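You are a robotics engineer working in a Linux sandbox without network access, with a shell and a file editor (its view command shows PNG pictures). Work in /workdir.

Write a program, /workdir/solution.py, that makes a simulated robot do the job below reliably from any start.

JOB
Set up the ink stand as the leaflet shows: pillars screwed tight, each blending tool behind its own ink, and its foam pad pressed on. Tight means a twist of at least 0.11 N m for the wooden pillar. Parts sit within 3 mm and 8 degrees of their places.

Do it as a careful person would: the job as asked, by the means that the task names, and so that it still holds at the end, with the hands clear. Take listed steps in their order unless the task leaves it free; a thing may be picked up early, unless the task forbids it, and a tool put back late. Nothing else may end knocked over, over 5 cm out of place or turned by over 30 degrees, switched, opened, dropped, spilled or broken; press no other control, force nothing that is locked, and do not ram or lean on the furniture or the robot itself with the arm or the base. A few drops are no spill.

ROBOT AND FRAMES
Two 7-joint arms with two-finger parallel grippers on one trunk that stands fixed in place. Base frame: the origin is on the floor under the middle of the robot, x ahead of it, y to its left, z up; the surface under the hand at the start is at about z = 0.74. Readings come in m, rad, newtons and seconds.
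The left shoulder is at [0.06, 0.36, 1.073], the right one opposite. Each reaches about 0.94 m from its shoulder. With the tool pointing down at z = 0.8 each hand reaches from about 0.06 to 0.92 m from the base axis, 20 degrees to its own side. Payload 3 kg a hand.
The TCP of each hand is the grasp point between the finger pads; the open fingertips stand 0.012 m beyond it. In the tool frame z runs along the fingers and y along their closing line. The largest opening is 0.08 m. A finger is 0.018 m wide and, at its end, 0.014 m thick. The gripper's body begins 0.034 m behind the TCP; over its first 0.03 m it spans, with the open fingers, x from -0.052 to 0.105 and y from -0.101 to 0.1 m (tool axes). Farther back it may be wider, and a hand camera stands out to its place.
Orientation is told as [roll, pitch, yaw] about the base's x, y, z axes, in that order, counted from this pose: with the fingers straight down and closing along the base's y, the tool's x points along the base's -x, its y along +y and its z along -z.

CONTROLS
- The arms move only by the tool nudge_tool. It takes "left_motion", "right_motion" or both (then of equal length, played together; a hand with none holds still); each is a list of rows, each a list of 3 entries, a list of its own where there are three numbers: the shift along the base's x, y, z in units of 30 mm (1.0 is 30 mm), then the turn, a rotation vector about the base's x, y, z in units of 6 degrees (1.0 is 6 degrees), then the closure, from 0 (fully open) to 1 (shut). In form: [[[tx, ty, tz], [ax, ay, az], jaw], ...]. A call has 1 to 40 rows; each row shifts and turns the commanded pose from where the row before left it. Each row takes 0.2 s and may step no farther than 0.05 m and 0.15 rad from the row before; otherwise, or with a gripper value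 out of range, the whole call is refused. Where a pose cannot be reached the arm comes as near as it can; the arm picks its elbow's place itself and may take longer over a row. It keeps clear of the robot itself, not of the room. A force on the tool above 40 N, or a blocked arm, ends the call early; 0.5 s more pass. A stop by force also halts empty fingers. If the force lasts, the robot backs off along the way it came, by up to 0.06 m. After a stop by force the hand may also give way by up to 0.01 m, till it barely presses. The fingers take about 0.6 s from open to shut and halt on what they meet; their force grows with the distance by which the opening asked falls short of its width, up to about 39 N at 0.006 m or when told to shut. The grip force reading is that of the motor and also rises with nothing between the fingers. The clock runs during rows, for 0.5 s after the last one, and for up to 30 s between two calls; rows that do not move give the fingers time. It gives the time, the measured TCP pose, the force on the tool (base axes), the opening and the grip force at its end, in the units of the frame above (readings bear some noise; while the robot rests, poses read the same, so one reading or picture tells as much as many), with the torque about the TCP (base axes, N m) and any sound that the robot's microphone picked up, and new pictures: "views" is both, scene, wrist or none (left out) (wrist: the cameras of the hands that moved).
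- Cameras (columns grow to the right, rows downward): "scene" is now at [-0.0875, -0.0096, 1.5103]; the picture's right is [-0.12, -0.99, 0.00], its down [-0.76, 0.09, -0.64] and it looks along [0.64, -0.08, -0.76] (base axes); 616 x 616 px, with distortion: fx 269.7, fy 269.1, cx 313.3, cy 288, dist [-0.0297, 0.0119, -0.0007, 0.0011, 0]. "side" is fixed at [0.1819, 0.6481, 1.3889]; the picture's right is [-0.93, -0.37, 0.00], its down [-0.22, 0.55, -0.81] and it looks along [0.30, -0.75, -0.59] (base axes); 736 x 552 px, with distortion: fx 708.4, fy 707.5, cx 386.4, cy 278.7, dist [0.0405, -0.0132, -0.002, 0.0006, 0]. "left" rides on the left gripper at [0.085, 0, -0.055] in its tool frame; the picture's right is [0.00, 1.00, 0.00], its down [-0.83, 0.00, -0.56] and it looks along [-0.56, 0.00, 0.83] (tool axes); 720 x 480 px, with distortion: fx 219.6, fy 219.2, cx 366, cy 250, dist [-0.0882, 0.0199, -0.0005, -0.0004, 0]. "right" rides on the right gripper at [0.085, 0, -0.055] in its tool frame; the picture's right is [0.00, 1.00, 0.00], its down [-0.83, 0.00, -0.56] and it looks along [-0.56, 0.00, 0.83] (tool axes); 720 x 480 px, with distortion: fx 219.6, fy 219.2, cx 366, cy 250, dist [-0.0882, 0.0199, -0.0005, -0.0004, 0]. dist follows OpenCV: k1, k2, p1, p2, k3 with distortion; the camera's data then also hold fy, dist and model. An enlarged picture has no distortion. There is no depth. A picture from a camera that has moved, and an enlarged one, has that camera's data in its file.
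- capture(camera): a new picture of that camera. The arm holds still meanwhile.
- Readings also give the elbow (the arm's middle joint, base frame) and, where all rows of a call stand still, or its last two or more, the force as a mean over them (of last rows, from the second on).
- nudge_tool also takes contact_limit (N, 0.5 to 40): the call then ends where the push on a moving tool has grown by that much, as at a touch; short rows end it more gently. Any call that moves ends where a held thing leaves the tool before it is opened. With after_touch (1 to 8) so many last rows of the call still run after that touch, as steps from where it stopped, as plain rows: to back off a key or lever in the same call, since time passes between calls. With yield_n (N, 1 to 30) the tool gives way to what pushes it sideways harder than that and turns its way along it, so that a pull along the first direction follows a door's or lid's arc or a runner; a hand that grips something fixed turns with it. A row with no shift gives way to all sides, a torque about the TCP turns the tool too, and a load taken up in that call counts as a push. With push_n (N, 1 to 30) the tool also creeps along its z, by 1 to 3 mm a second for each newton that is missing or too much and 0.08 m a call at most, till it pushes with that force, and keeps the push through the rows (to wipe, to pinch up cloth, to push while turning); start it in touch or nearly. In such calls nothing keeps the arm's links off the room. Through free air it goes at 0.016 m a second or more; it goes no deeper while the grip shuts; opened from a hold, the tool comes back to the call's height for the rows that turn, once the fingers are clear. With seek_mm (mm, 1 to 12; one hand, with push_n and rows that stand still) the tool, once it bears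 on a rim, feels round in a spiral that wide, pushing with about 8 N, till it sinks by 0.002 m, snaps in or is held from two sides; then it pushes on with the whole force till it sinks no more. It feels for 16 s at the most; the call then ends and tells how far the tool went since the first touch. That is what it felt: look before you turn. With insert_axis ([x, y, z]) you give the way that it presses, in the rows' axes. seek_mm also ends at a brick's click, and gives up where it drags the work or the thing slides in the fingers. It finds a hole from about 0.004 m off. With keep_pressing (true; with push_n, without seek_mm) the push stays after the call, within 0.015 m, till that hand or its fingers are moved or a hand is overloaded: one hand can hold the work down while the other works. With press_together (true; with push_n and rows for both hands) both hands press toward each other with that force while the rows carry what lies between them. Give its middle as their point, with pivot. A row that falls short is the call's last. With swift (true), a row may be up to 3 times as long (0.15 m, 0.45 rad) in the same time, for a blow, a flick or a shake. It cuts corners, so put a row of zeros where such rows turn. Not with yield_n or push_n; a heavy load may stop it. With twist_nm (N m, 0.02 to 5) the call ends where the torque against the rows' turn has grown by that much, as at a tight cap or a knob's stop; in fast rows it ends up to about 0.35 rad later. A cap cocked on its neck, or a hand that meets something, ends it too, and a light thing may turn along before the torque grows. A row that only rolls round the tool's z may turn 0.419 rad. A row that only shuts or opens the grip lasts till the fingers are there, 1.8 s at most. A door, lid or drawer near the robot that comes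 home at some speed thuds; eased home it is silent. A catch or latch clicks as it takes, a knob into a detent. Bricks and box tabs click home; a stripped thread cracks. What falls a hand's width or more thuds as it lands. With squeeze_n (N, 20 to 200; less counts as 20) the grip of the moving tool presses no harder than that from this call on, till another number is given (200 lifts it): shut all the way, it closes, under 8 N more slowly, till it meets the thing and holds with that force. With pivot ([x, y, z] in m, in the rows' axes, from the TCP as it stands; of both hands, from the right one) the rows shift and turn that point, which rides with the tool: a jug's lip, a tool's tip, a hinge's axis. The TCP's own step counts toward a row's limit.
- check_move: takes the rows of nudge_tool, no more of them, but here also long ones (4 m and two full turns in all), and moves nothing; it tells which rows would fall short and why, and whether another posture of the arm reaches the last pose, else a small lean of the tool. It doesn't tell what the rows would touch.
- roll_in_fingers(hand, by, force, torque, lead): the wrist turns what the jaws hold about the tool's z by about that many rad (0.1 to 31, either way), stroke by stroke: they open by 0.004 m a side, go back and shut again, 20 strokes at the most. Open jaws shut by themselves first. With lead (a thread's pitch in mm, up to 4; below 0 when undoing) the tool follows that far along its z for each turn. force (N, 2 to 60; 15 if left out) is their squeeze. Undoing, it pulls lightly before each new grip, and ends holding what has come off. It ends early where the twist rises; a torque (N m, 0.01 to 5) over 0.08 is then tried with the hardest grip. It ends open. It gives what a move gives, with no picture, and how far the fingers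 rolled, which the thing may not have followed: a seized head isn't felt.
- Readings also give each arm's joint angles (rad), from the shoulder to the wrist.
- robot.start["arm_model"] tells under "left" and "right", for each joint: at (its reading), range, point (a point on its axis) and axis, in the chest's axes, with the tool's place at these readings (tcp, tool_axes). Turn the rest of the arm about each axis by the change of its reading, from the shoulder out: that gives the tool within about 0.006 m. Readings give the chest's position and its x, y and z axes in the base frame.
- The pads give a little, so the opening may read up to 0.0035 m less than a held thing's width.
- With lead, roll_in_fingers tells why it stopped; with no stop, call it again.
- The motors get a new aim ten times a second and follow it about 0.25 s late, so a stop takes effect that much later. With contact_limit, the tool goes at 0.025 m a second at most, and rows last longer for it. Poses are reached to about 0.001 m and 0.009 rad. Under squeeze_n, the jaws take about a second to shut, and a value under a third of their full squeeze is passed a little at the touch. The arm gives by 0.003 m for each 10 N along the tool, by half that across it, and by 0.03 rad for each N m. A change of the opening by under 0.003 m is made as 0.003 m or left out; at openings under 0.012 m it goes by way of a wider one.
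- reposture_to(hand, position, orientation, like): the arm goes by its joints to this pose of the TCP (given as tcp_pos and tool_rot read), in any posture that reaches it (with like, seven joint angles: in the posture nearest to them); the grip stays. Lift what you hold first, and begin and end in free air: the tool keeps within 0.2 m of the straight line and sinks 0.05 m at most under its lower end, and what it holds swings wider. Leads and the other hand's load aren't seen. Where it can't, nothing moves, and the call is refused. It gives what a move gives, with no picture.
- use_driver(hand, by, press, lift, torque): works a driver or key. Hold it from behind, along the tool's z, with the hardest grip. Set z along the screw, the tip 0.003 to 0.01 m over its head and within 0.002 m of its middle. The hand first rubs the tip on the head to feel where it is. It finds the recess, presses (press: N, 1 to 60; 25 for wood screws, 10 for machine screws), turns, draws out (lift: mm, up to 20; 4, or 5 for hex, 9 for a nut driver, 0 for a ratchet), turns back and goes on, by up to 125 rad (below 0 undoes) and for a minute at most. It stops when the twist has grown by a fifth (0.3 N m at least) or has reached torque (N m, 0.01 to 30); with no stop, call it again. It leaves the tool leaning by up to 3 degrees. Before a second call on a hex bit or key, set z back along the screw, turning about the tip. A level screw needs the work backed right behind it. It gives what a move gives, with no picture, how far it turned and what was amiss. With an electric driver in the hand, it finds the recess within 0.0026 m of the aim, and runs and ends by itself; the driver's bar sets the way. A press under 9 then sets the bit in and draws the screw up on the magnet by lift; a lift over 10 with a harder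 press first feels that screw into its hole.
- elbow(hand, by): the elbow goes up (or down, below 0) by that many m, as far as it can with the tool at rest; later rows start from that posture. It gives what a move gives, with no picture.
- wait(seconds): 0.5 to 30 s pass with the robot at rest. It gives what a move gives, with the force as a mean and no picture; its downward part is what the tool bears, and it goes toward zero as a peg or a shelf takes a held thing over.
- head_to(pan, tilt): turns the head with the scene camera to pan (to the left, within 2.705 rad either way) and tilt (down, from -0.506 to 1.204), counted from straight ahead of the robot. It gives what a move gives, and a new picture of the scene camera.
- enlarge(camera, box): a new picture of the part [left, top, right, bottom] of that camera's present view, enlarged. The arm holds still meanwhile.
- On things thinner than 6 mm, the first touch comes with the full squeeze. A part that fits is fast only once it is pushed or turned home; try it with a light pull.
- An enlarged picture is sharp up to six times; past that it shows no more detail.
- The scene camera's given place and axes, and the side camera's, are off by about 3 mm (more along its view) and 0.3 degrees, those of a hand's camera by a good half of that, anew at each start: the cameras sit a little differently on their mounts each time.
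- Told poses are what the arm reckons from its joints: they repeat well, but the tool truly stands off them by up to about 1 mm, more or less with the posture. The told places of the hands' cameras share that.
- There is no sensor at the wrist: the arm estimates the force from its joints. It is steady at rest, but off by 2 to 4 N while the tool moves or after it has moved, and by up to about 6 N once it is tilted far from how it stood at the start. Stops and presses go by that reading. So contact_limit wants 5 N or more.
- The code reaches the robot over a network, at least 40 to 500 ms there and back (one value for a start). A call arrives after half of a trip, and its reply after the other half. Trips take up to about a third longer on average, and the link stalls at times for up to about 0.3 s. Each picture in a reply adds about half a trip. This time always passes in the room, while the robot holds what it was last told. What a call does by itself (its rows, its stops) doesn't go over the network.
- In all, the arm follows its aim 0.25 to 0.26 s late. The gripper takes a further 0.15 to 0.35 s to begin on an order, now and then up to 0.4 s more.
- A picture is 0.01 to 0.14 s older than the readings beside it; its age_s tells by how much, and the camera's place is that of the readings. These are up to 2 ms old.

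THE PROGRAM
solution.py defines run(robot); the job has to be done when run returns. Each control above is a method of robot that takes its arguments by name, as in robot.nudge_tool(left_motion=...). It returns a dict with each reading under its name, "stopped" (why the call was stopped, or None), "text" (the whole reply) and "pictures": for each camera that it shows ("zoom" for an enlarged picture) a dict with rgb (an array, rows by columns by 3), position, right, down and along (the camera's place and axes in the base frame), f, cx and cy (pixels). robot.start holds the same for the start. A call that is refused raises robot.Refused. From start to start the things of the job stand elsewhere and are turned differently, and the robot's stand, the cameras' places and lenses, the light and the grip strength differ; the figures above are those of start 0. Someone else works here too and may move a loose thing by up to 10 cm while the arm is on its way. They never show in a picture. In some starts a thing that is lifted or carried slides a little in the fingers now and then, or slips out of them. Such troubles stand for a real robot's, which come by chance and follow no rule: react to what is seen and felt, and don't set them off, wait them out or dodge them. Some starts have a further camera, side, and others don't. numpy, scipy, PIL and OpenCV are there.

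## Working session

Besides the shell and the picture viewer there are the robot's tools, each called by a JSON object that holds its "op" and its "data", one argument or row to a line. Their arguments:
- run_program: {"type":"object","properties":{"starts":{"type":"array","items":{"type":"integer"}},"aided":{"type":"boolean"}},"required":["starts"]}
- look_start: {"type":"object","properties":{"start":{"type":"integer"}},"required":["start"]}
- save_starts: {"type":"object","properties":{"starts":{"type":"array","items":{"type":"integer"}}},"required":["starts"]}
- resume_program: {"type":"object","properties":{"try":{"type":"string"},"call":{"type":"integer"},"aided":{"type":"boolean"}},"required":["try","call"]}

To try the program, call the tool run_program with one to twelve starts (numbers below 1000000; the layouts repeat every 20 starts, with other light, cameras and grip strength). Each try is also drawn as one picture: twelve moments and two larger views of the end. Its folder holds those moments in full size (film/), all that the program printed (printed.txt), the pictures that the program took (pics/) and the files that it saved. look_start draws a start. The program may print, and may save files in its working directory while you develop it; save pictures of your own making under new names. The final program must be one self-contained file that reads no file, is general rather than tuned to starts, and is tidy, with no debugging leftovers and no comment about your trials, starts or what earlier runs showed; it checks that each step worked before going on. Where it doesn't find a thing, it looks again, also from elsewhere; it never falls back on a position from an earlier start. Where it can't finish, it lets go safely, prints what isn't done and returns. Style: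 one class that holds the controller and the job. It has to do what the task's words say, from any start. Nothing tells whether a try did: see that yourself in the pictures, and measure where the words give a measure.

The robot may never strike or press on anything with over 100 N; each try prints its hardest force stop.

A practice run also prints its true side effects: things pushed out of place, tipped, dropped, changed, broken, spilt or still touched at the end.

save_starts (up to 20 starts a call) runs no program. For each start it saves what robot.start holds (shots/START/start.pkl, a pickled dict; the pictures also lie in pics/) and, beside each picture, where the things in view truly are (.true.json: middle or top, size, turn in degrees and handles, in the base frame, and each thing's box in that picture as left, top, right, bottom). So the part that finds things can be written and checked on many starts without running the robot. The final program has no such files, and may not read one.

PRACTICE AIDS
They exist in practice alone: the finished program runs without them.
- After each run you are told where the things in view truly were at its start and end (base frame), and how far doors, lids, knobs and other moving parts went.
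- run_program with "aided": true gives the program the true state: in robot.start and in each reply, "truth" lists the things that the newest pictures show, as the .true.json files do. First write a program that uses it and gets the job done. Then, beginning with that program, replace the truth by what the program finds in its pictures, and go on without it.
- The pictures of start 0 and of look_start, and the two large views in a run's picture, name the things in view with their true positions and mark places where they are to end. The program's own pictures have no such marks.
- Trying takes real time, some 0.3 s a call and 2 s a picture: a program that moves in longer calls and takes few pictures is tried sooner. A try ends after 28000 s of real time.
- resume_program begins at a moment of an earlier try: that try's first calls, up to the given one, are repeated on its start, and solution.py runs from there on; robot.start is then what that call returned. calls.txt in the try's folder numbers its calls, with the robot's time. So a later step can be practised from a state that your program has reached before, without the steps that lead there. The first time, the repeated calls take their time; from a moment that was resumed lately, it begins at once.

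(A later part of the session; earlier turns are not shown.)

```bash
cd /workdir && sed -n 1,520p src/p5_job.py
```

```text
# ---------------------------------------------------------------- the job

ENTRY = {"pillar": 0.019, "rail": 0.022, "cube": 0.016, "tool": 0.06, "pad": 0.014}
LINE_UP = {"pillar": 0.017, "rail": 0.02, "cube": 0.009, "tool": 0.057, "pad": 0.0015}
DROPS = {"pillar": [0.0], "rail": [0.0], "cube": np.arange(0.0005, 0.015, 0.001),
         "tool": [0.0005, 0.005, 0.012, 0.02, 0.03], "pad": [0.0016, 0.003, 0.005]}
TIGHT_TORQUE, PAD_PRESS, DRAG_PRESS = 0.16, 19, 7
SLACK, SLIDE = 0.0026, 0.01
MOST_SETBACKS, MOST_MOVES = 10, 70


def clearance(kind, pose):
    """How far a thing has to rise from where it rests to be free."""
    return ENTRY["tool"] if kind == "tool" and tilt_of(pose) < 0.5 else 0.012


class Setback(Exception):
    """A step did not work; the robot looks around again and has another go."""


class InkStand:
    """Controls the robot and does the job."""

    def __init__(self, robot):
        self.robot = robot
        self.readings = dict(robot.start)
        self.arms = {hand: arm_of(robot.start, hand) for hand in HANDS}
        self.lenses = dict(robot.start["pictures"])
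        self.mounts = dict.fromkeys(HANDS, CAMERA_MOUNT)
        self.gains = dict.fromkeys(self.lenses, (1, 1, 1))
        self.jaws = dict.fromkeys(HANDS, 0.0)
        self.working = None
        self.held = None
        self.plates = {}
        self.fixtures = {}
        self.things = []
        self.order = None
        self.out_of_reach = []
        self.misses = collections.Counter()
        self.surveys = self.moves = self.setbacks = 0

    # ---- moving

    def call(self, control, **arguments):
        reply = getattr(self.robot, control)(**arguments)
        self.readings.update(reply)
        return reply.get("stopped")

    def tool(self, hand):
        rotation = Rotation.from_euler("xyz", self.readings[hand + "_tool_rot"]).as_matrix()
        return frame(rotation @ DOWN, self.readings[hand + "_tcp_pos"])

    def opening(self, hand):
        return self.readings[hand + "_opening"]

    def play(self, hand, rows, **options):
        return self.call("nudge_tool", **{hand + "_motion": rows}, **options)

    def move(self, hand, goal, stride=0.02, **options):
        rows = rows_between(self.tool(hand), goal, self.jaws[hand], stride)
        return self.play(hand, rows + still_rows(1, self.jaws[hand]), **options)

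    def feel_to(self, hand, goal, limit, slack):
        """Moves gently till the hand meets something; tells whether it got near enough to the goal."""
        for _ in range(2):
            self.move(hand, goal, contact_limit=limit)
            if apart(self.tool(hand), goal) < slack:
                return True
        return False

    def settle(self, hand, goal, lever=0.05):
        """Creeps to a nearby pose; the joints stick, so that may take several small moves."""
        for attempt in range(6):
            error = difference(goal, self.tool(hand)) * [1, 1, 0.6, lever, lever, lever]
            if np.abs(error).max() < 0.00025 + 0.00005 * attempt or self.move(hand, goal):
                return

    def set_opening(self, hand, opening, **options):
        self.jaws[hand] = float(np.clip(1 - opening / 0.08, 0, 1))
        self.play(hand, still_rows(2, self.jaws[hand]), **options)

    def solids(self, without=None):
        parts = list(self.fixtures.items()) + [(t.kind, t.pose) for t in self.things if t is not without]
        return [solid for kind, pose in parts for solid in placed(SOLIDS[kind], pose)]

    def use(self, hand):
        """Only one hand at a time works over the table."""
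        if self.working not in (None, hand):
            self.park(self.working)
        self.working = hand

    def park(self, hand):
        self.travel(hand, frame(DOWN, (0.39, 0.57 * SIDE[hand], 1.08)))

    def travel(self, hand, goal):
        """Takes a hand, with what it holds, up, over everything else and down to a pose."""
        self.use(hand)
        points, gaps = hand_skin(round(80 * (1 - self.jaws[hand]))), gauge(self.solids(self.held))
        if self.held:
            points = np.r_[hand_skin(40), apply(self.held.in_hand, skin(SOLIDS[self.held.kind]))]
        stopped, floor, longest = None, TABLE_Z, LONGEST_SWEEP
        for _ in range(14):
            if np.linalg.norm(difference(goal, self.tool(hand)) * [1, 1, 0, 0.1, 0.1, 0.1]) < 0.014:
                stopped = self.move(hand, goal, 0.045)
                break
            sweep = next_sweep(self.arms[hand], self.readings[hand + "_joint angles"],
                               np.array([self.tool(hand), goal]), floor, longest, points, gaps)
            if sweep is None:
                break
            try:
                stopped = self.move(hand, sweep.start, 0.045) or self.call(
                    "reposture_to", hand=hand, position=sweep.end[:3, 3].tolist(), like=sweep.posture.tolist(),
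                    orientation=Rotation.from_matrix(sweep.end[:3, :3] @ DOWN).as_euler("xyz").tolist())
            except self.robot.Refused:
                floor, longest = min(sweep.level + 0.04, TABLE_Z + 0.3), 0.65 * longest
            if stopped:
                break
        short = not stopped and np.abs(difference(goal, self.tool(hand)) * [1, 1, 1, 0.1, 0.1, 0.1]).max() > 0.006
        if short or "blocked" in str(stopped):
            self.out_of_reach.append((hand, goal))
        if short or stopped:
            raise Setback(stopped or f"the {hand} arm finds no way there")

    # ---- looking

    def look(self, camera, points):
        """An enlarged view that takes in the points."""
        lens, screens = self.lenses[camera], []
        if camera in HANDS:
            pose = self.tool(camera) @ self.mounts[camera]
            screens = placed(hand_solids(self.opening(camera)), self.tool(camera))
        else:
            pose = camera_pose(lens)
        local = apply(inverse(pose), points)
        flat = np.clip(local[:, :2] / np.maximum(local[:, 2:], 0.01), -2, 2)
        square = (flat ** 2).sum(1, keepdims=True)
        pixels = lens["f"] * flat * (1 + lens["dist"][0] * square + lens["dist"][1] * square ** 2)
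        size = np.array(lens["rgb"].shape[1::-1])
        low = np.clip(pixels.min(0) + [lens["cx"], lens["cy"]], 0, size - 60)
        high = np.clip(pixels.max(0) + [lens["cx"], lens["cy"]], low + 60, size)
        picture = self.robot.enlarge(camera=camera, box=[int(v) for v in (*low, *high)])["pictures"]["zoom"]
        return make_view(picture, pose, self.gains[camera], screens)

    def look_at(self, camera, kind, pose, margin):
        shape = [(name, middle, half + margin) for name, middle, half in SOLIDS[kind]]
        return self.look(camera, apply(pose, corners_of(shape)))

    def hold_camera(self, hand, place, yaw, pitch):
        """Brings a hand's camera to a place over the kit, or as near to it as the arm reaches with ease."""
        plate, arm = self.fixtures["plate"], self.arms[hand]
        rotation = plate[:3, :3] @ spin(z=np.radians(yaw)) @ spin(y=np.radians(pitch)) @ DOWN
        spot = apply(plate, place) - rotation @ CAMERA_MOUNT[:3, 3]
        easy = arm.points[0] + 0.5 * unit(spot - arm.points[0])
        tools = np.array([frame(rotation, (*point[:2], spot[2])) for point in np.linspace(spot, easy, 12)])
        self.travel(hand, tools[np.argmax(follow(arm, easy_postures(arm, tools), tools)[1] < 4)])

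    def balance(self, camera, plate, views):
        """Sets a camera's colour gains so that the plate looks grey."""
        colours = paint_samples("plate", "white", plate, views) / self.gains[camera]
        colours = colours[colours.max(1) <= max(245, np.percentile(colours.max(1), 20))]
        self.gains[camera] = 1 / np.median(colours / colours.mean(1, keepdims=True), 0)

    def find_kit(self):
        """Finds the plate, the rack and the leaflet with the head, and reads the order of the inks."""
        for hand in HANDS:
            self.park(hand)
        area = box(0.28, 0.95, -0.5, 0.5, TABLE_Z, TABLE_Z + 0.05)
        for pan, tilt in ((0, 0.85), (0.2, 0.7), (-0.2, 0.7), (0, 0.6)):
            self.call("head_to", pan=pan, tilt=tilt)
            self.lenses["scene"] = self.readings["pictures"]["scene"]
            view = self.look("scene", corners_of([area]) + [0, pan, 0])
            grid = tiles(shift(z=TABLE_Z - TABLE_LEVEL), (0.3, 0.85), (-0.4, 0.4), 0.01)
            plate, quality = find_flat("plate", [spin(z=a) for a in np.linspace(-0.6, 0.6, 17)], grid, 0.01, view)
            if quality < 0.6:
                continue
            self.balance("scene", plate, [view])
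            view = self.look("scene", apply(plate, corners_of([box(0.1, 0.4, -0.36, 0.4, 0, 0.2)])))
            leans = [plate[:3, :3] @ spin(z=a) @ spin(y=-np.pi / 3) for a in np.linspace(-0.4, 0.4, 17)]
            grid = tiles(plate @ shift(z=LEAFLET_LEVEL), (0.15, 0.5), (-0.35, 0.35), 0.01)
            leaflet, _ = find_flat("leaflet", leans, grid, 0.01, view)
            self.order = None if leaflet is None else read_order(leaflet, self.look_at("scene", "leaflet", leaflet, 0))
            if self.order:
                self.fixtures = {"plate": plate, "board": plate, "leaflet": leaflet}
                return
        raise Setback("the base plate or the leaflet cannot be seen")

    def calibrate(self, hand):
        """Looks at the plate from four sides to learn where it is and how the camera sits on the hand."""
        side, plate, views = -SIDE[hand], self.fixtures["plate"], []
        for place, yaw, pitch in (((-0.06, 0, 0.2), 0, 0), ((-0.04, -0.04 * side, 0.17), 45 * side, 22),
                                  ((0, -0.11 * side, 0.19), 90 * side, 0), ((0.03, -0.04 * side, 0.2), 130 * side, 10)):
            self.hold_camera(hand, place, yaw, pitch)
            views.append(self.look_at(hand, "plate", plate, 0.012))
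        grid = tiles(frame(plate[:3, :3], (*plate[:2, 3], TABLE_Z - TABLE_LEVEL)), (-0.1, 0.1), (-0.1, 0.1), 0.005)
        plate, quality = find_flat("plate", [spin(z=heading(plate[:3, 0]))], grid, 0.005, views[0])
        if quality > 0.4:
            level = frame(spin(z=heading(plate[:3, 0])), (*plate[:2, 3], TABLE_Z - TABLE_LEVEL))
            plate, correction, quality = fit_mount(level, views)
        if quality < 0.6:
            raise Setback(f"the {hand} hand's camera does not show the base plate")
        self.mounts[hand] = self.mounts[hand] @ correction
        self.plates[hand] = self.fixtures["plate"] = self.fixtures["board"] = plate
        self.balance(hand, plate, views)

    def overviews(self, hand):
        """Wide views of the hand's half of the table, each time from other places."""
        if hand not in self.plates:
            self.calibrate(hand)
        views = []
        for k, y in enumerate((0.06, 0.24, 0.42)):
            x, pitch = ((-0.09, 8), (0.06, 30), (-0.02, 18))[(k % 2 + self.surveys) % 3]
            self.hold_camera(hand, (x, y * SIDE[hand], 0.31), 0, pitch)
            area = box(-0.21, 0.25, -0.28, 0.28, BOARD_LEVEL, BOARD_LEVEL)
            views.append(self.look(hand, apply(self.plates[hand] @ shift(y=0.9 * y * SIDE[hand]), corners_of([area]))))
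        return views

    def survey(self):
        """Finds all the parts that are not in their places yet."""
        hands = sorted(HANDS, key=lambda hand: hand != self.working)
        views = [view for hand in hands for view in self.overviews(hand)]
        self.surveys += 1
        plate = self.fixtures["plate"]
        region = plate, (-0.22, 0.28), (-0.6, 0.6)
        grid = tiles(plate @ shift(z=RACK_LEVEL), *region[1:], 0.006)
        guesses = itertools.islice(likely_poses("rack", [frame(plate[:3, :3])], grid, views, 0.006), 12)
        racks = [judged("rack", guess, views, [0.01, 0.01, 0.0001, 0.0005, 0.0005, 0.1], 0.007) for guess, _ in guesses]
        rack = max(racks, key=lambda thing: thing.merit, default=None)
        if rack and rack.merit > 0.5:
            self.fixtures["rack"] = rack.pose
        self.things = [thing for thing in self.things if thing.seat is not None]
        ground = self.solids()
        views = [behind(view, [solid for solid in ground if inverse(solid[1])[2, 3] > plate[2, 3] - 0.01])
                 for view in views]
        found = []
        seen = [sighting(kind, shift(z=rise) @ self.seat_pose(kind, seat, self.working), views)
                for kind in self.unfinished()[:1] for seat in self.free_seats(kind) for rise in (0, 0.007)]
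        for rests in (USUAL_RESTS, OTHER_RESTS):
            for kind in rests:
                sure = [thing for thing in found if thing.merit > 0.76]
                wanted = COUNT[kind] - sum(thing.kind == kind for thing in self.things + sure)
                if wanted:
                    known = self.things + [thing for thing in sure if thing.merit > 0.84]
                    seen += sightings(kind, rests[kind], region, ground, views, known, wanted)
                    found = distinct(seen, self.things, views)
        self.things += found
        for thing in found:
            if self.seat_for(thing) is None:
                thing.hue = None

    def inspect(self, hand, thing, *other_poses):
        """Measures a thing from close by; it is near where it was or near one of the other poses."""
        solids = self.solids(thing)
        views = [behind(self.look_at(hand, thing.kind, thing.pose, 0.015), solids)]
        seen = best_of(sighting(thing.kind, thing.pose, views), (sighting(thing.kind, p, views) for p in other_poses))
        if thing.kind == "pad" and tilt_of(thing.pose) < 0.5:
            seen = best_of(flat_pad(thing.pose[:3, 3], solids, views), [seen], 0.1)
        if seen.merit < 0.45 and seen.quality < 0.75:
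            raise Setback(f"the {thing.kind} is not where it was")
        thing.pose = seen.pose
        if seen.hue is not None and seen.merit > 0.8 * seen.quality:
            thing.hue = seen.hue

    def inspect_held(self, hand, also=np.zeros((0, 3))):
        """Measures how the held thing sits in the fingers; the view also takes in the points given."""
        thing, tool = self.held, self.tool(hand)
        view = self.look(hand, np.r_[apply(tool @ thing.in_hand, 1.3 * corners_of(SOLIDS[thing.kind])), also])
        soft = thing.kind == "pad"
        squash = np.diag([1, self.opening(hand) / WIDTH["pad"] if soft else 1, 1, 1])

        def attempt(slide, x=0.0, lean=0.0, swivel=0.03 if soft else 0.1):
            start = shift(z=-slide) @ tool @ frame(spin(y=lean), (x, 0, 0))
            guess = start @ squash @ thing.in_hand
            freedom = [0.0004, 0.0004, 0.002] if soft else [0.002, 0.0005, 0.004]
            pose, quality = fit(thing.kind, guess, [view], freedom + [0.015, swivel, 0.015], 0.003, tool[:3, :3])
            return SimpleNamespace(pose=stepped(start @ thing.in_hand, difference(pose, guess)), merit=quality)

        slides = np.arange(0, {"pillar": 0.022, "pad": 0.007}.get(thing.kind, 0.01), 0.003)
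        seen = best_of(best_of(attempt(0.0, swivel=0.01), [attempt(0.0)]), map(attempt, slides[1:]))
        if seen.merit < 0.65 and not soft:
            others = itertools.product((0, 0.005, 0.01), (-0.005, 0, 0.005), (-0.2, 0, 0.2))
            seen = best_of(seen, itertools.starmap(attempt, others))
        if seen.merit < 0.35:
            raise Setback(f"the {thing.kind} does not sit well in the fingers")
        thing.pose, thing.in_hand = seen.pose, inverse(tool) @ seen.pose
        return view

    def gripped(self, hand):
        give = 0.013 if self.held.kind == "pad" else 0.005
        return -give < self.opening(hand) - WIDTH[self.held.kind] < 0.003

    def check_grip(self, hand):
        if not self.gripped(hand):
            raise Setback(f"the {self.held.kind} is not in the fingers")

    # ---- planning

    def seated(self, kind):
        return [thing for thing in self.things if thing.kind == kind and thing.seat is not None]

    def loose(self, kind):
        return [thing for thing in self.things if thing.kind == kind and thing.seat is None]

    def free_seats(self, kind):
        return [seat for seat in range(COUNT[kind]) if all(thing.seat != seat for thing in self.seated(kind))]

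    def seat_for(self, thing):
        """The number of the place where a loose thing belongs, or None if its colour is unclear."""
        free = self.free_seats(thing.kind)
        if "ink" not in PAINTS[thing.kind]:
            return free[0]
        others = [other for other in self.loose(thing.kind) if other is not thing]
        ink = name_inks([other.hue for other in [thing] + others], [self.order[k] for k in free])[0]
        return ink and self.order.index(ink)

    def seat_pose(self, kind, seat, hand):
        rail_top = PILLAR_LENGTH + RAIL_THICKNESS
        place = {"plate": (0, 0, 0), "pillar": (STUD_X, STUD_Y * (-1) ** seat, PILLAR_LENGTH / 2),
                 "rail": (STUD_X, 0, rail_top - RAIL_THICKNESS / 2),
                 "cube": (POCKET_X, PLACES_Y[seat], 0.01 - POCKET_DEPTH),
                 "tool": (STUD_X, PLACES_Y[seat], rail_top + HEAD_HEIGHT / 2),
                 "pad": (STUD_X, PLACES_Y[seat], rail_top + HEAD_HEIGHT + PAD_HEIGHT / 2)}[kind]
        return self.plates[hand] @ shift(*place)

    def blocker(self, thing):
        """Another loose thing that lies where this one belongs, or None."""
        body = apply(self.seat_pose(thing.kind, self.seat_for(thing), "right"), skin(SOLIDS[thing.kind]))
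        return next((other for other in self.things if other.seat is None and other is not thing
                     and distance_to(placed(SOLIDS[other.kind], other.pose), body).min() < 0.001), None)

    def free_spots(self, thing):
        """A few spots on the plate or the board with level room for a thing, the handiest first."""
        plate, solids = self.fixtures["plate"], self.solids(thing)
        solids += placed([box(-0.05, -0.014, -0.11, 0.11, 0, 0.005)], plate)
        spots = np.concatenate(tiles(plate, (-0.1, 0.14), (-0.34, 0.34), 0.02))
        spots[:, 2] = surface_under(solids, spots)
        for radius, angle in itertools.product((0.015, 0.03), np.arange(12) * np.pi / 6):
            around = spots + radius * np.array([np.cos(angle), np.sin(angle), 0])
            spots = spots[np.abs(surface_under(solids, around) - spots[:, 2]) < 0.001]
        spots = spots[(distance_to(solids, spots + 0.04 * UP) > 0.039) & (spots[:, 2] < plate[2, 3] + 0.002)]
        goal = self.seat_pose(thing.kind, self.seat_for(thing) or 0, "right")
        costs = np.linalg.norm(spots - (goal[:3, 3] + thing.pose[:3, 3]) / 2, axis=1)
        if thing.kind != "pillar":
            costs -= 8 * np.minimum(distance_to(solids, spots + 0.13 * UP), 0.125)
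        chosen = []
        for spot in spots[np.argsort(costs)]:
            if all(np.linalg.norm(spot - other) > 0.07 for other in chosen):
                chosen.append(spot)
        return chosen[:4]

    def stopovers(self, thing):
        """Groups of poses in which to set a thing down to grip it anew, the most useful first."""
        if thing.kind == "rail":
            yield from ([self.fixtures["plate"] @ shift(-0.015, y, 0.0045)] for y in (0, 0.06, -0.06))
            return
        spots = self.free_spots(thing)
        for tilt in {"pillar": [0, np.pi / 2], "tool": [1.42]}.get(thing.kind, [0, 0.5, np.pi / 2, 1.8]):
            height = foot_depth(thing.kind, spin(y=tilt)) + 0.0005
            sectors = (np.arange(12).reshape(4, 3) + 5 * self.moves) * np.pi / 6
            for yaws, spot in itertools.product(sectors if tilt else sectors[:1], spots):
                yield [frame(spin(z=yaw) @ spin(y=tilt), spot + height * UP)
                       for yaw in (yaws if tilt or thing.kind == "cube" else [0])]

    def eligible(self, hand, tool):
        """Whether a pose points downward, keeps away from the other arm and has not been tried in vain."""
        return tool[2, 2] < -0.05 and abs(tool[2, 1]) < 0.6 and tool[1, 3] * SIDE[hand] > -0.33 and not any(
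            side == hand and np.abs(difference(tool, other) * [8, 8, 1, 1, 1, 1]).max() < 0.2
            for side, other in self.out_of_reach)

    def best_pose(self, hand, tools, opening, gaps, like, drops=(0.0,)):
        """Of these tool poses, raised by one of the drops, the one with a free view, most room and least strain."""
        best, points = (np.inf, None), hand_skin(round(1000 * opening))
        tools = np.array([tool for tool in tools if self.eligible(hand, tool)])
        if not len(tools):
            return best
        costs = strains(self.arms[hand], tools, gaps) + 4 * np.abs(tools[:, 2, 1])
        costs += 0.15 * np.linalg.norm(tools[:, :3, :3] - like[:3, :3], axis=(1, 2))
        for cost, tool in sorted(zip(costs, tools), key=lambda pair: pair[0]):
            for drop in drops:
                if cost + 150 * drop >= best[0]:
                    break
                pose = shift(z=drop) @ tool
                room, way = gaps(apply(pose, points), 0.008), [raised(pose, height) for height in (0.025, 0.05)]
                if room.min() > 0.0009 and gaps(apply(way[0], SIGHT_LINE), 0.01).min() > 0.009 \
                        and all(gaps(apply(above, points), 0.002).min() > 0.0009 for above in way):
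                    total = cost + 150 * drop + 1.5 * ((1 - room / 0.008) ** 3).sum()
                    best = min(best, (total, pose), key=lambda pair: pair[0])
                    break
        return best

    def placing(self, hand, thing, grip, goals, final, like):
        tools = [pose @ grip for goal in goals for pose in variants(thing.kind, goal)]
        drops = DROPS[thing.kind] if final or thing.kind == "pillar" else (0.0, 0.003, 0.007)
        return self.best_pose(hand, tools, WIDTH[thing.kind] + 0.006, gauge(self.solids(thing)), like, drops)

    def pickings(self, thing, pose):
        """The ways to take a thing at a pose, the easiest first; a slanting thing may be taken as if it were level."""
        solids, ways = self.solids(thing), []
        gaps = gauge(solids + placed(SOLIDS[thing.kind], pose))
        stances = [levelled(pose)] + [levelled(pose, 0.6)] * (0.07 < tilt_of(pose) < 0.6)
        for stance, hand, (cost, grip) in itertools.product(stances, HANDS, grips(thing.kind)):
            exact = stance is stances[0] and {"pillar": grip[2, 2] < -0.99, "rail": cost < 1}.get(thing.kind, True)
            cost += 4 * np.linalg.norm(pose[:3, 3] - self.arms[hand].points[0]) + 0.7 * (hand != self.working)
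            tools = [variant @ grip for variant in variants(thing.kind, unsunk(thing.kind, stance, solids))]
            effort, pick, opening = min(((*self.best_pose(hand, tools, opening, gaps, self.tool(hand)), opening)
                                         for opening in WIDTH[thing.kind] + np.array([0.012, 0.006])),
                                        key=lambda option: option[0])
            if pick is not None:
                ways.append(SimpleNamespace(cost=cost + effort, hand=hand, grip=grip, opening=opening, pick=pick,
                                            stance=stance, exact=exact))
        return sorted(ways, key=lambda way: way.cost)

    def transfer(self, thing, ways, goals, final):
        """The best of the ways to take a thing with which it can be put at one of the goals, or None."""
        best, least = None, np.inf
        for way in ways:
            if way.cost < least and (way.exact or not final):
                effort, place = self.placing(way.hand, thing, way.grip, goals, final, way.pick)
                if way.cost + effort < least:
                    best, least = SimpleNamespace(**vars(way), place=place, goals=goals, final=final), way.cost + effort
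        return best

    def plan(self, thing):
        """How to take a thing to its place or, where it is not due or no grip allows that, to a stopover."""
        seat = self.seat_for(thing)
        if seat is None:
            return None
        ways, due = self.pickings(thing, thing.pose), thing.kind == self.unfinished()[0] and not self.blocker(thing)
        direct = due and self.transfer(thing, ways, [self.seat_pose(thing.kind, seat, "right")], True)
        detours = (self.transfer(thing, ways, goals, False) for goals in self.stopovers(thing))
        return direct or next(filter(None, detours), None)

    # ---- handling

    def pick(self, thing, plan):
        """Looks at a thing from just above it, takes it and lifts it. Gives the plan as it then stands."""
        for _ in range(4):
            hand, hover = plan.hand, raised(plan.pick, 0.035)
            self.jaws[hand] = 1 - plan.opening / 0.08
            self.travel(hand, hover)
            self.inspect(hand, thing)
            plan = self.plan(thing)
            if plan is None:
                break
            if self.working == plan.hand and np.abs(difference(raised(plan.pick, 0.035), hover)
                                                    * [30, 30, 30, 1, 1, 1]).max() < 0.6:
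                self.jaws[hand] = 1 - plan.opening / 0.08
                self.travel(hand, raised(plan.pick, 0.035))
                thing.origin = plan.stance
                self.grasp(hand, thing, plan.pick)
                return plan
        raise Setback(f"there is no way to grip the {thing.kind}")

    def grasp(self, hand, thing, pose):
        if not self.feel_to(hand, pose, 12, 0.003):
            raise Setback(f"something is in the way of the fingers at the {thing.kind}")
        if apart(self.tool(hand), pose) > 0.0007:
            self.move(hand, pose)
        self.set_opening(hand, 0, squeeze_n=20 if thing.kind in ("cube", "pad") else 200)
        thing.in_hand = inverse(self.tool(hand)) @ thing.origin
        thing.in_hand[1, 3] = 0
        self.held = thing
        self.check_grip(hand)
        stopped = self.move(hand, shift(z=clearance(thing.kind, thing.pose) + 0.013) @ pose, 0.012)
        if stopped:
            raise Setback(stopped)

    def aim(self, hand, goals, final, entry):
        """Brings the held thing over a goal; gives the tool's pose for letting go of it there."""
        thing = self.held
        self.check_grip(hand)
        for lean in (0, 0.04, 0.08, 0.12) if thing.kind == "cube" else (0,):
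            leaning = [goal @ shift(z=-0.01) @ frame(spin(y=-lean)) @ shift(z=0.01) for goal in goals]
            _, place = self.placing(hand, thing, inverse(thing.in_hand), leaning, final, self.tool(hand))
            if place is not None:
                self.travel(hand, shift(z=entry) @ place)
                return place
        raise Setback(f"the {thing.kind} cannot be set down as it is held")

    def surroundings(self, kind, seat, hand):
        around = box(-0.07, 0.04, -0.04, 0.04, -0.03, 0) if kind == "pillar" else box(-0.03, 0.03, -0.03, 0.03, -0.02, 0)
        return apply(self.seat_pose(kind, seat, hand), corners_of([around]))

    def seat_in(self, view, hand, thing, seat):
        """A thing's place, as the view shows the part that is to take it."""
        host = HOST[thing.kind]
        goal, expected = self.seat_pose(thing.kind, seat, hand), self.seat_pose(host, seat, hand)
        view.screens += [solid for other in self.things if other.kind != host or apart(other.pose, expected) > 0.02
                         for solid in placed(SOLIDS[other.kind], other.pose)]
        pose, quality = fit(host, expected, [view], [0.001, 0.001, 0.0002, 0.0005, 0.0005, 0.002], 0.003)
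        return pose @ inverse(expected) @ goal if quality > 0.35 else goal

    def measure_seat(self, hand, seat):
        """Measures the held thing and its place in one view."""
        view = self.inspect_held(hand, self.surroundings(self.held.kind, seat, hand))
        return self.seat_in(view, hand, self.held, seat)

    def insert(self, hand, seat):
        """Lowers the held thing into its place, feeling for the way in where it sticks; gives that place."""
        kind, entry = self.held.kind, ENTRY[self.held.kind]
        short = {"pillar": 0.0075, "tool": 0.006}.get(kind, 0.002)
        self.aim(hand, [self.seat_pose(kind, seat, hand)], True, entry + SLIDE)
        for _ in range(3):
            goal = self.measure_seat(hand, seat)
            place = self.aim(hand, [goal], True, entry)
            drop = (place @ self.held.in_hand)[2, 3] - goal[2, 3]
            self.settle(hand, shift(z=max(0, LINE_UP[kind] - drop)) @ place, 0.1 if kind == "rail" else 0.04)
            if drop < LINE_UP[kind]:
                self.move(hand, place, contact_limit=10)
            self.check_grip(hand)
            if self.tool(hand)[2, 3] > place[2, 3] + short and kind in ("pillar", "rail", "cube"):
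                self.play(hand, still_rows(2, self.jaws[hand]), push_n=12, seek_mm=3, insert_axis=[0, 0, -1])
            if self.tool(hand)[2, 3] < place[2, 3] + short:
                return goal
            self.move(hand, shift(z=entry) @ place)
        raise Setback(f"the {kind} does not go into its place")

    def release(self, hand):
        thing, self.held = self.held, None
```

```bash
cd /workdir && sed -n 518,750p src/p5_job.py
```

```text
    def release(self, hand):
        thing, self.held = self.held, None
        thing.pose = self.tool(hand) @ thing.in_hand
        self.set_opening(hand, WIDTH[thing.kind] + 0.006)

    def withdraw(self, hand):
        self.move(hand, raised(self.tool(hand), 0.04), 0.014)

    def set_down(self, hand, goals):
        entry = clearance(self.held.kind, goals[0])
        self.aim(hand, goals, False, entry + SLIDE)
        with contextlib.suppress(Setback):
            self.inspect_held(hand)
        if not self.feel_to(hand, self.aim(hand, goals, False, entry + SLIDE), 8, 0.015):
            raise Setback(f"something is in the way of the {self.held.kind}")
        self.release(hand)
        self.withdraw(hand)

    def screw_tight(self, hand, goal):
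        """Turns the pillar that stands on a stud until it is tight."""
        self.move(hand, frame(spin(z=heading(-self.tool(hand)[:3, 0])) @ DOWN, goal[:3, 3] + 0.028 * UP))
        for _ in range(4):
            stopped = self.call("roll_in_fingers", hand=hand, by=25, torque=TIGHT_TORQUE, lead=1.0)
            self.jaws[hand] = 1 - self.opening(hand) / 0.08
            if stopped and "torque asked" in stopped:
                return
        raise Setback("the pillar does not get tight")

    def touch_pose(self, hand, thing, point, slide, turns=24):
        """A pose with the shut fingertips at a point, from which they have room to slide a thing."""
        gaps = gauge([(shape, into @ shift(*share * slide), half)
                      for shape, into, half in self.solids(thing) for share in (0, 0.5, 1)])
        for tools in touches(point, heading(slide) + np.arange(turns) * 2 * np.pi / turns):
            _, pose = self.best_pose(hand, tools, 0, gaps, self.tool(hand), (0, 0.003))
            if pose is not None:
                return pose
        raise Setback(f"the fingertips cannot get at the {thing.kind}")

    def press(self, hand, thing, force, slide=np.zeros(3), lead=0.0):
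        """Presses on the top of a thing with the shut fingertips, and drags it along if asked to."""
        top = np.r_[thing.pose[:2, 3], apply(thing.pose, skin(SOLIDS[thing.kind]))[:, 2].max() + 0.001]
        pose = self.touch_pose(hand, thing, top + lead * unit(slide), slide)
        self.set_opening(hand, 0, squeeze_n=200)
        self.travel(hand, shift(z=0.008) @ pose)
        idle = self.readings[hand + "_contact_force"][2]
        self.move(hand, shift(z=-0.007) @ pose, contact_limit=6)
        rows = rows_between(pose, shift(*slide) @ pose, 1.0, 0.003) + still_rows(8, 1.0)
        self.play(hand, rows, push_n=force)
        felt = self.readings[hand + "_contact_force"][2] - idle
        self.withdraw(hand)
        self.set_opening(hand, WIDTH[thing.kind] + 0.012)
        if felt < force - DRAG_PRESS:
            raise Setback(f"the {thing.kind} did not take the press")

    def push(self, hand, thing, slide):
        """Pushes a thing along from behind with the shut fingertips."""
        way, body = unit(slide), apply(thing.pose, skin(SOLIDS[thing.kind]))
        point = np.r_[thing.pose[:2, 3], body[:, 2].min() + 0.002]
        point += (((body - point) @ way).min() - 0.02) * way
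        pose = self.touch_pose(hand, thing, point, slide + 0.008 * way, 4 if thing.kind == "pad" else 24)
        self.set_opening(hand, 0, squeeze_n=200)
        self.travel(hand, raised(pose, 0.03))
        if self.feel_to(hand, pose, 8, 0.003):
            self.feel_to(hand, shift(*slide + 0.008 * way) @ pose, 8, 0.003)
        self.withdraw(hand)

    def shove(self, thing):
        """Slides a thing that the fingers cannot get around to where there is more room; tells whether it could."""
        solids, body = self.solids(thing), apply(shift(z=0.004) @ thing.pose, skin(SOLIDS[thing.kind]))
        halo = thing.pose[:3, 3] + skin([cylinder(0.03, 0, 0.01), cylinder(0.07, 0.04, 0.09)])

        def promise(slide):
            gaps = [distance_to(solids, body + share * slide).min() for share in np.linspace(0, 1, 5)]
            if min(gaps) < min(gaps[0], 0) - 0.0005:
                return 0.0
            room = np.minimum(distance_to(solids, halo + slide), 0.02).mean()
            return room + bool(slide.any() and self.pickings(thing, shift(*slide) @ thing.pose))

        angles = heading(variants(thing.kind, thing.pose)[0][:3, 1]) + np.arange(16) * np.pi / 8
        slides = [length * spin(z=angle)[:, 0] for length in (0.025, 0.05) for angle in angles]
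        ranking = sorted(zip(map(promise, slides), slides), key=lambda pair: -pair[0])
        slides = [slide for value, slide in ranking[:8] if value > max(promise(0 * slide), 0.5 * ranking[0][0])]
        hands = sorted(HANDS, key=lambda hand: np.linalg.norm(thing.pose[:3, 3] - self.arms[hand].points[0]))
        drags = [functools.partial(self.press, force=DRAG_PRESS, lead=lead) for lead in (0, 0.009)]
        for method, slide, hand in itertools.product([self.push] + drags, slides, hands):
            with contextlib.suppress(Setback):
                method(hand, thing, slide=slide)
                return True
        return False

    def in_place(self, hand, thing, goal, slack):
        self.inspect(hand, thing, goal)
        error = min((difference(thing.pose, pose) for pose in variants(thing.kind, goal)), key=np.linalg.norm)
        turn = np.linalg.norm(error[3:]) if thing.kind in PERIOD else tilt_of(thing.pose)
        return max(np.hypot(error[0], error[1]), abs(error[2]) - 0.0004) < slack and turn < 0.1

    def fasten(self, hand, thing, seat, goal):
        """Screws or presses home a thing that has been put into its place, and checks how it sits."""
        if thing.kind == "pillar":
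            self.screw_tight(hand, goal)
        self.withdraw(hand)
        centring = 0.0016 + 0.0005 * self.misses["pad", seat] if thing.kind == "pad" else np.inf
        good = self.in_place(hand, thing, goal, min(centring, SLACK))
        if thing.kind == "pad" and good:
            self.press(hand, thing, PAD_PRESS)
            good = self.in_place(hand, thing, goal, SLACK + 0.0006)
        for _ in range(3):
            if thing.kind == "cube" and not good and apart(thing.pose, goal) < 0.012:
                way = (goal[:3, 3] - thing.pose[:3, 3]) * [1, 1, 0] + 0.02 * thing.pose[:3, 2] * [1, 1, 0]
                self.press(hand, thing, DRAG_PRESS, way)
                good = self.in_place(hand, thing, goal, SLACK)
        thing.seat, thing.checked = seat if good else None, True
        self.misses[thing.kind, seat] += not good

    def resume(self, thing, seat):
        """Goes on with a thing that is found at its place."""
        hand, kind = self.working, thing.kind
        self.jaws[hand] = 1 - (WIDTH[kind] + 0.012) / 0.08
        self.hold_camera(hand, apply(inverse(self.plates[hand]), thing.pose[:3, 3]) + [-0.11, 0, 0.165], 0, 0)
        self.inspect(hand, thing)
        goal = self.seat_in(self.look(hand, self.surroundings(kind, seat, hand)), hand, thing, seat)
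        if kind == "pillar":
            _, place = self.placing(hand, thing, grips(kind)[0][1], [shift(*thing.pose[:3, 3])], True, self.tool(hand))
            if place is None or np.linalg.norm(thing.pose[:2, 3] - goal[:2, 3]) > 0.004:
                return
            self.travel(hand, raised(place, 0.03))
            self.move(hand, place, contact_limit=12)
        self.fasten(hand, thing, seat, goal)

    def advance(self, kind):
        """Moves one part of that kind into its place, or nearer to it."""
        def urgency(thing):
            on_plate = distance_to(placed(SOLIDS["plate"], self.fixtures["plate"]), thing.pose[None, :3, 3])[0] < 0.04
            seat = self.seat_for(thing) or 0
            return self.misses[kind, seat] // 3, not on_plate, tilt_of(thing.pose) > 0.8, kind == "cube" and seat % 2

        things = sorted((thing for thing in self.loose(kind) if self.seat_for(thing) is not None), key=urgency)
        things = [self.blocker(thing) or thing for thing in things]
        for thing in things:
            seat = self.seat_for(thing)
            if thing.kind == kind and seat is not None and not thing.checked \
                    and apart(thing.pose, self.seat_pose(kind, seat, "right")) < 0.01:
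                self.resume(thing, seat)
                if thing.seat is not None:
                    return
            plan = self.plan(thing)
            if plan:
                break
        else:
            shoved = any(map(self.shove, things))
            raise Setback("a part had to be shoved clear" if shoved else f"no {kind} can be found and gripped")
        plan = self.pick(thing, plan)
        if plan.final:
            seat = self.seat_for(thing)
            goal = self.insert(plan.hand, seat)
            self.release(plan.hand)
            thing.pose = min(variants(kind, goal), key=lambda pose: np.linalg.norm(pose - thing.pose))
            self.fasten(plan.hand, thing, seat, goal)
        else:
            self.set_down(plan.hand, plan.goals)

    def review(self):
        """Looks over the finished stand; a cube or pad that has left its place counts as loose again."""
        hand, views = self.working, []
        for y in (0.06, -0.06):
            self.hold_camera(hand, (-0.09, y, 0.21), 0, 0)
            views.append(self.look(hand, apply(self.plates[hand], corners_of([box(-0.06, 0.06, -0.12, 0.12, 0, 0.1)]))))
        for thing in self.seated("cube") + self.seated("pad"):
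            seen = sighting(thing.kind, thing.pose, [behind(view, self.solids(thing)) for view in views])
            if seen.merit < 0.45 or apart(seen.pose, thing.pose) > 0.005:
                seat, thing.seat = thing.seat, None
                self.resume(thing, seat)
        if self.unfinished():
            raise Setback("a part has left its place")

    def let_go(self):
        """Puts whatever is held back, or else on a free spot, and draws the hand clear."""
        hand, thing = self.working, self.held
        if thing:
            self.set_opening(hand, 0)
            spots = itertools.chain([[thing.origin]], self.stopovers(thing))
            for goals in itertools.takewhile(lambda _: self.held and self.gripped(hand), spots):
                with contextlib.suppress(Setback, self.robot.Refused):
                    self.set_down(hand, goals)
        if self.held and self.opening(hand) > 0.004:
            self.move(hand, shift(z=TABLE_Z + 0.014 - self.tool(hand)[2, 3]) @ self.tool(hand), contact_limit=8)
            self.set_opening(hand, max(self.opening(hand), WIDTH[thing.kind]) + 0.008)
        self.held = None
        if hand:
            self.move(hand, shift(z=max(0.0, TABLE_Z + 0.17 - self.tool(hand)[2, 3])) @ self.tool(hand))

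    def unfinished(self):
        return [kind for kind in COUNT if len(self.seated(kind)) < COUNT[kind]]

    def work(self):
        """Looks around and builds on, until the stand is complete or a step does not work."""
        if not self.fixtures:
            self.find_kit()
        self.survey()
        while self.unfinished():
            self.moves += 1
            if self.moves > MOST_MOVES:
                return
            before = sum(thing.seat is not None for thing in self.things)
            self.advance(self.unfinished()[0])
            if sum(thing.seat is not None for thing in self.things) > before:
                self.setbacks = 0
        self.review()

    def run(self):
        while self.setbacks < MOST_SETBACKS:
            try:
                self.work()
                break
            except (Setback, self.robot.Refused) as setback:
                print("Setback:", setback)
                self.setbacks += 1
                self.let_go()
        with contextlib.suppress(Setback):
            self.use(None)
        for kind in self.unfinished():
            print(f"Not done: {COUNT[kind] - len(self.seated(kind))} of {COUNT[kind]} {kind}s are not in place.")


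def run(robot):
    InkStand(robot).run()
```

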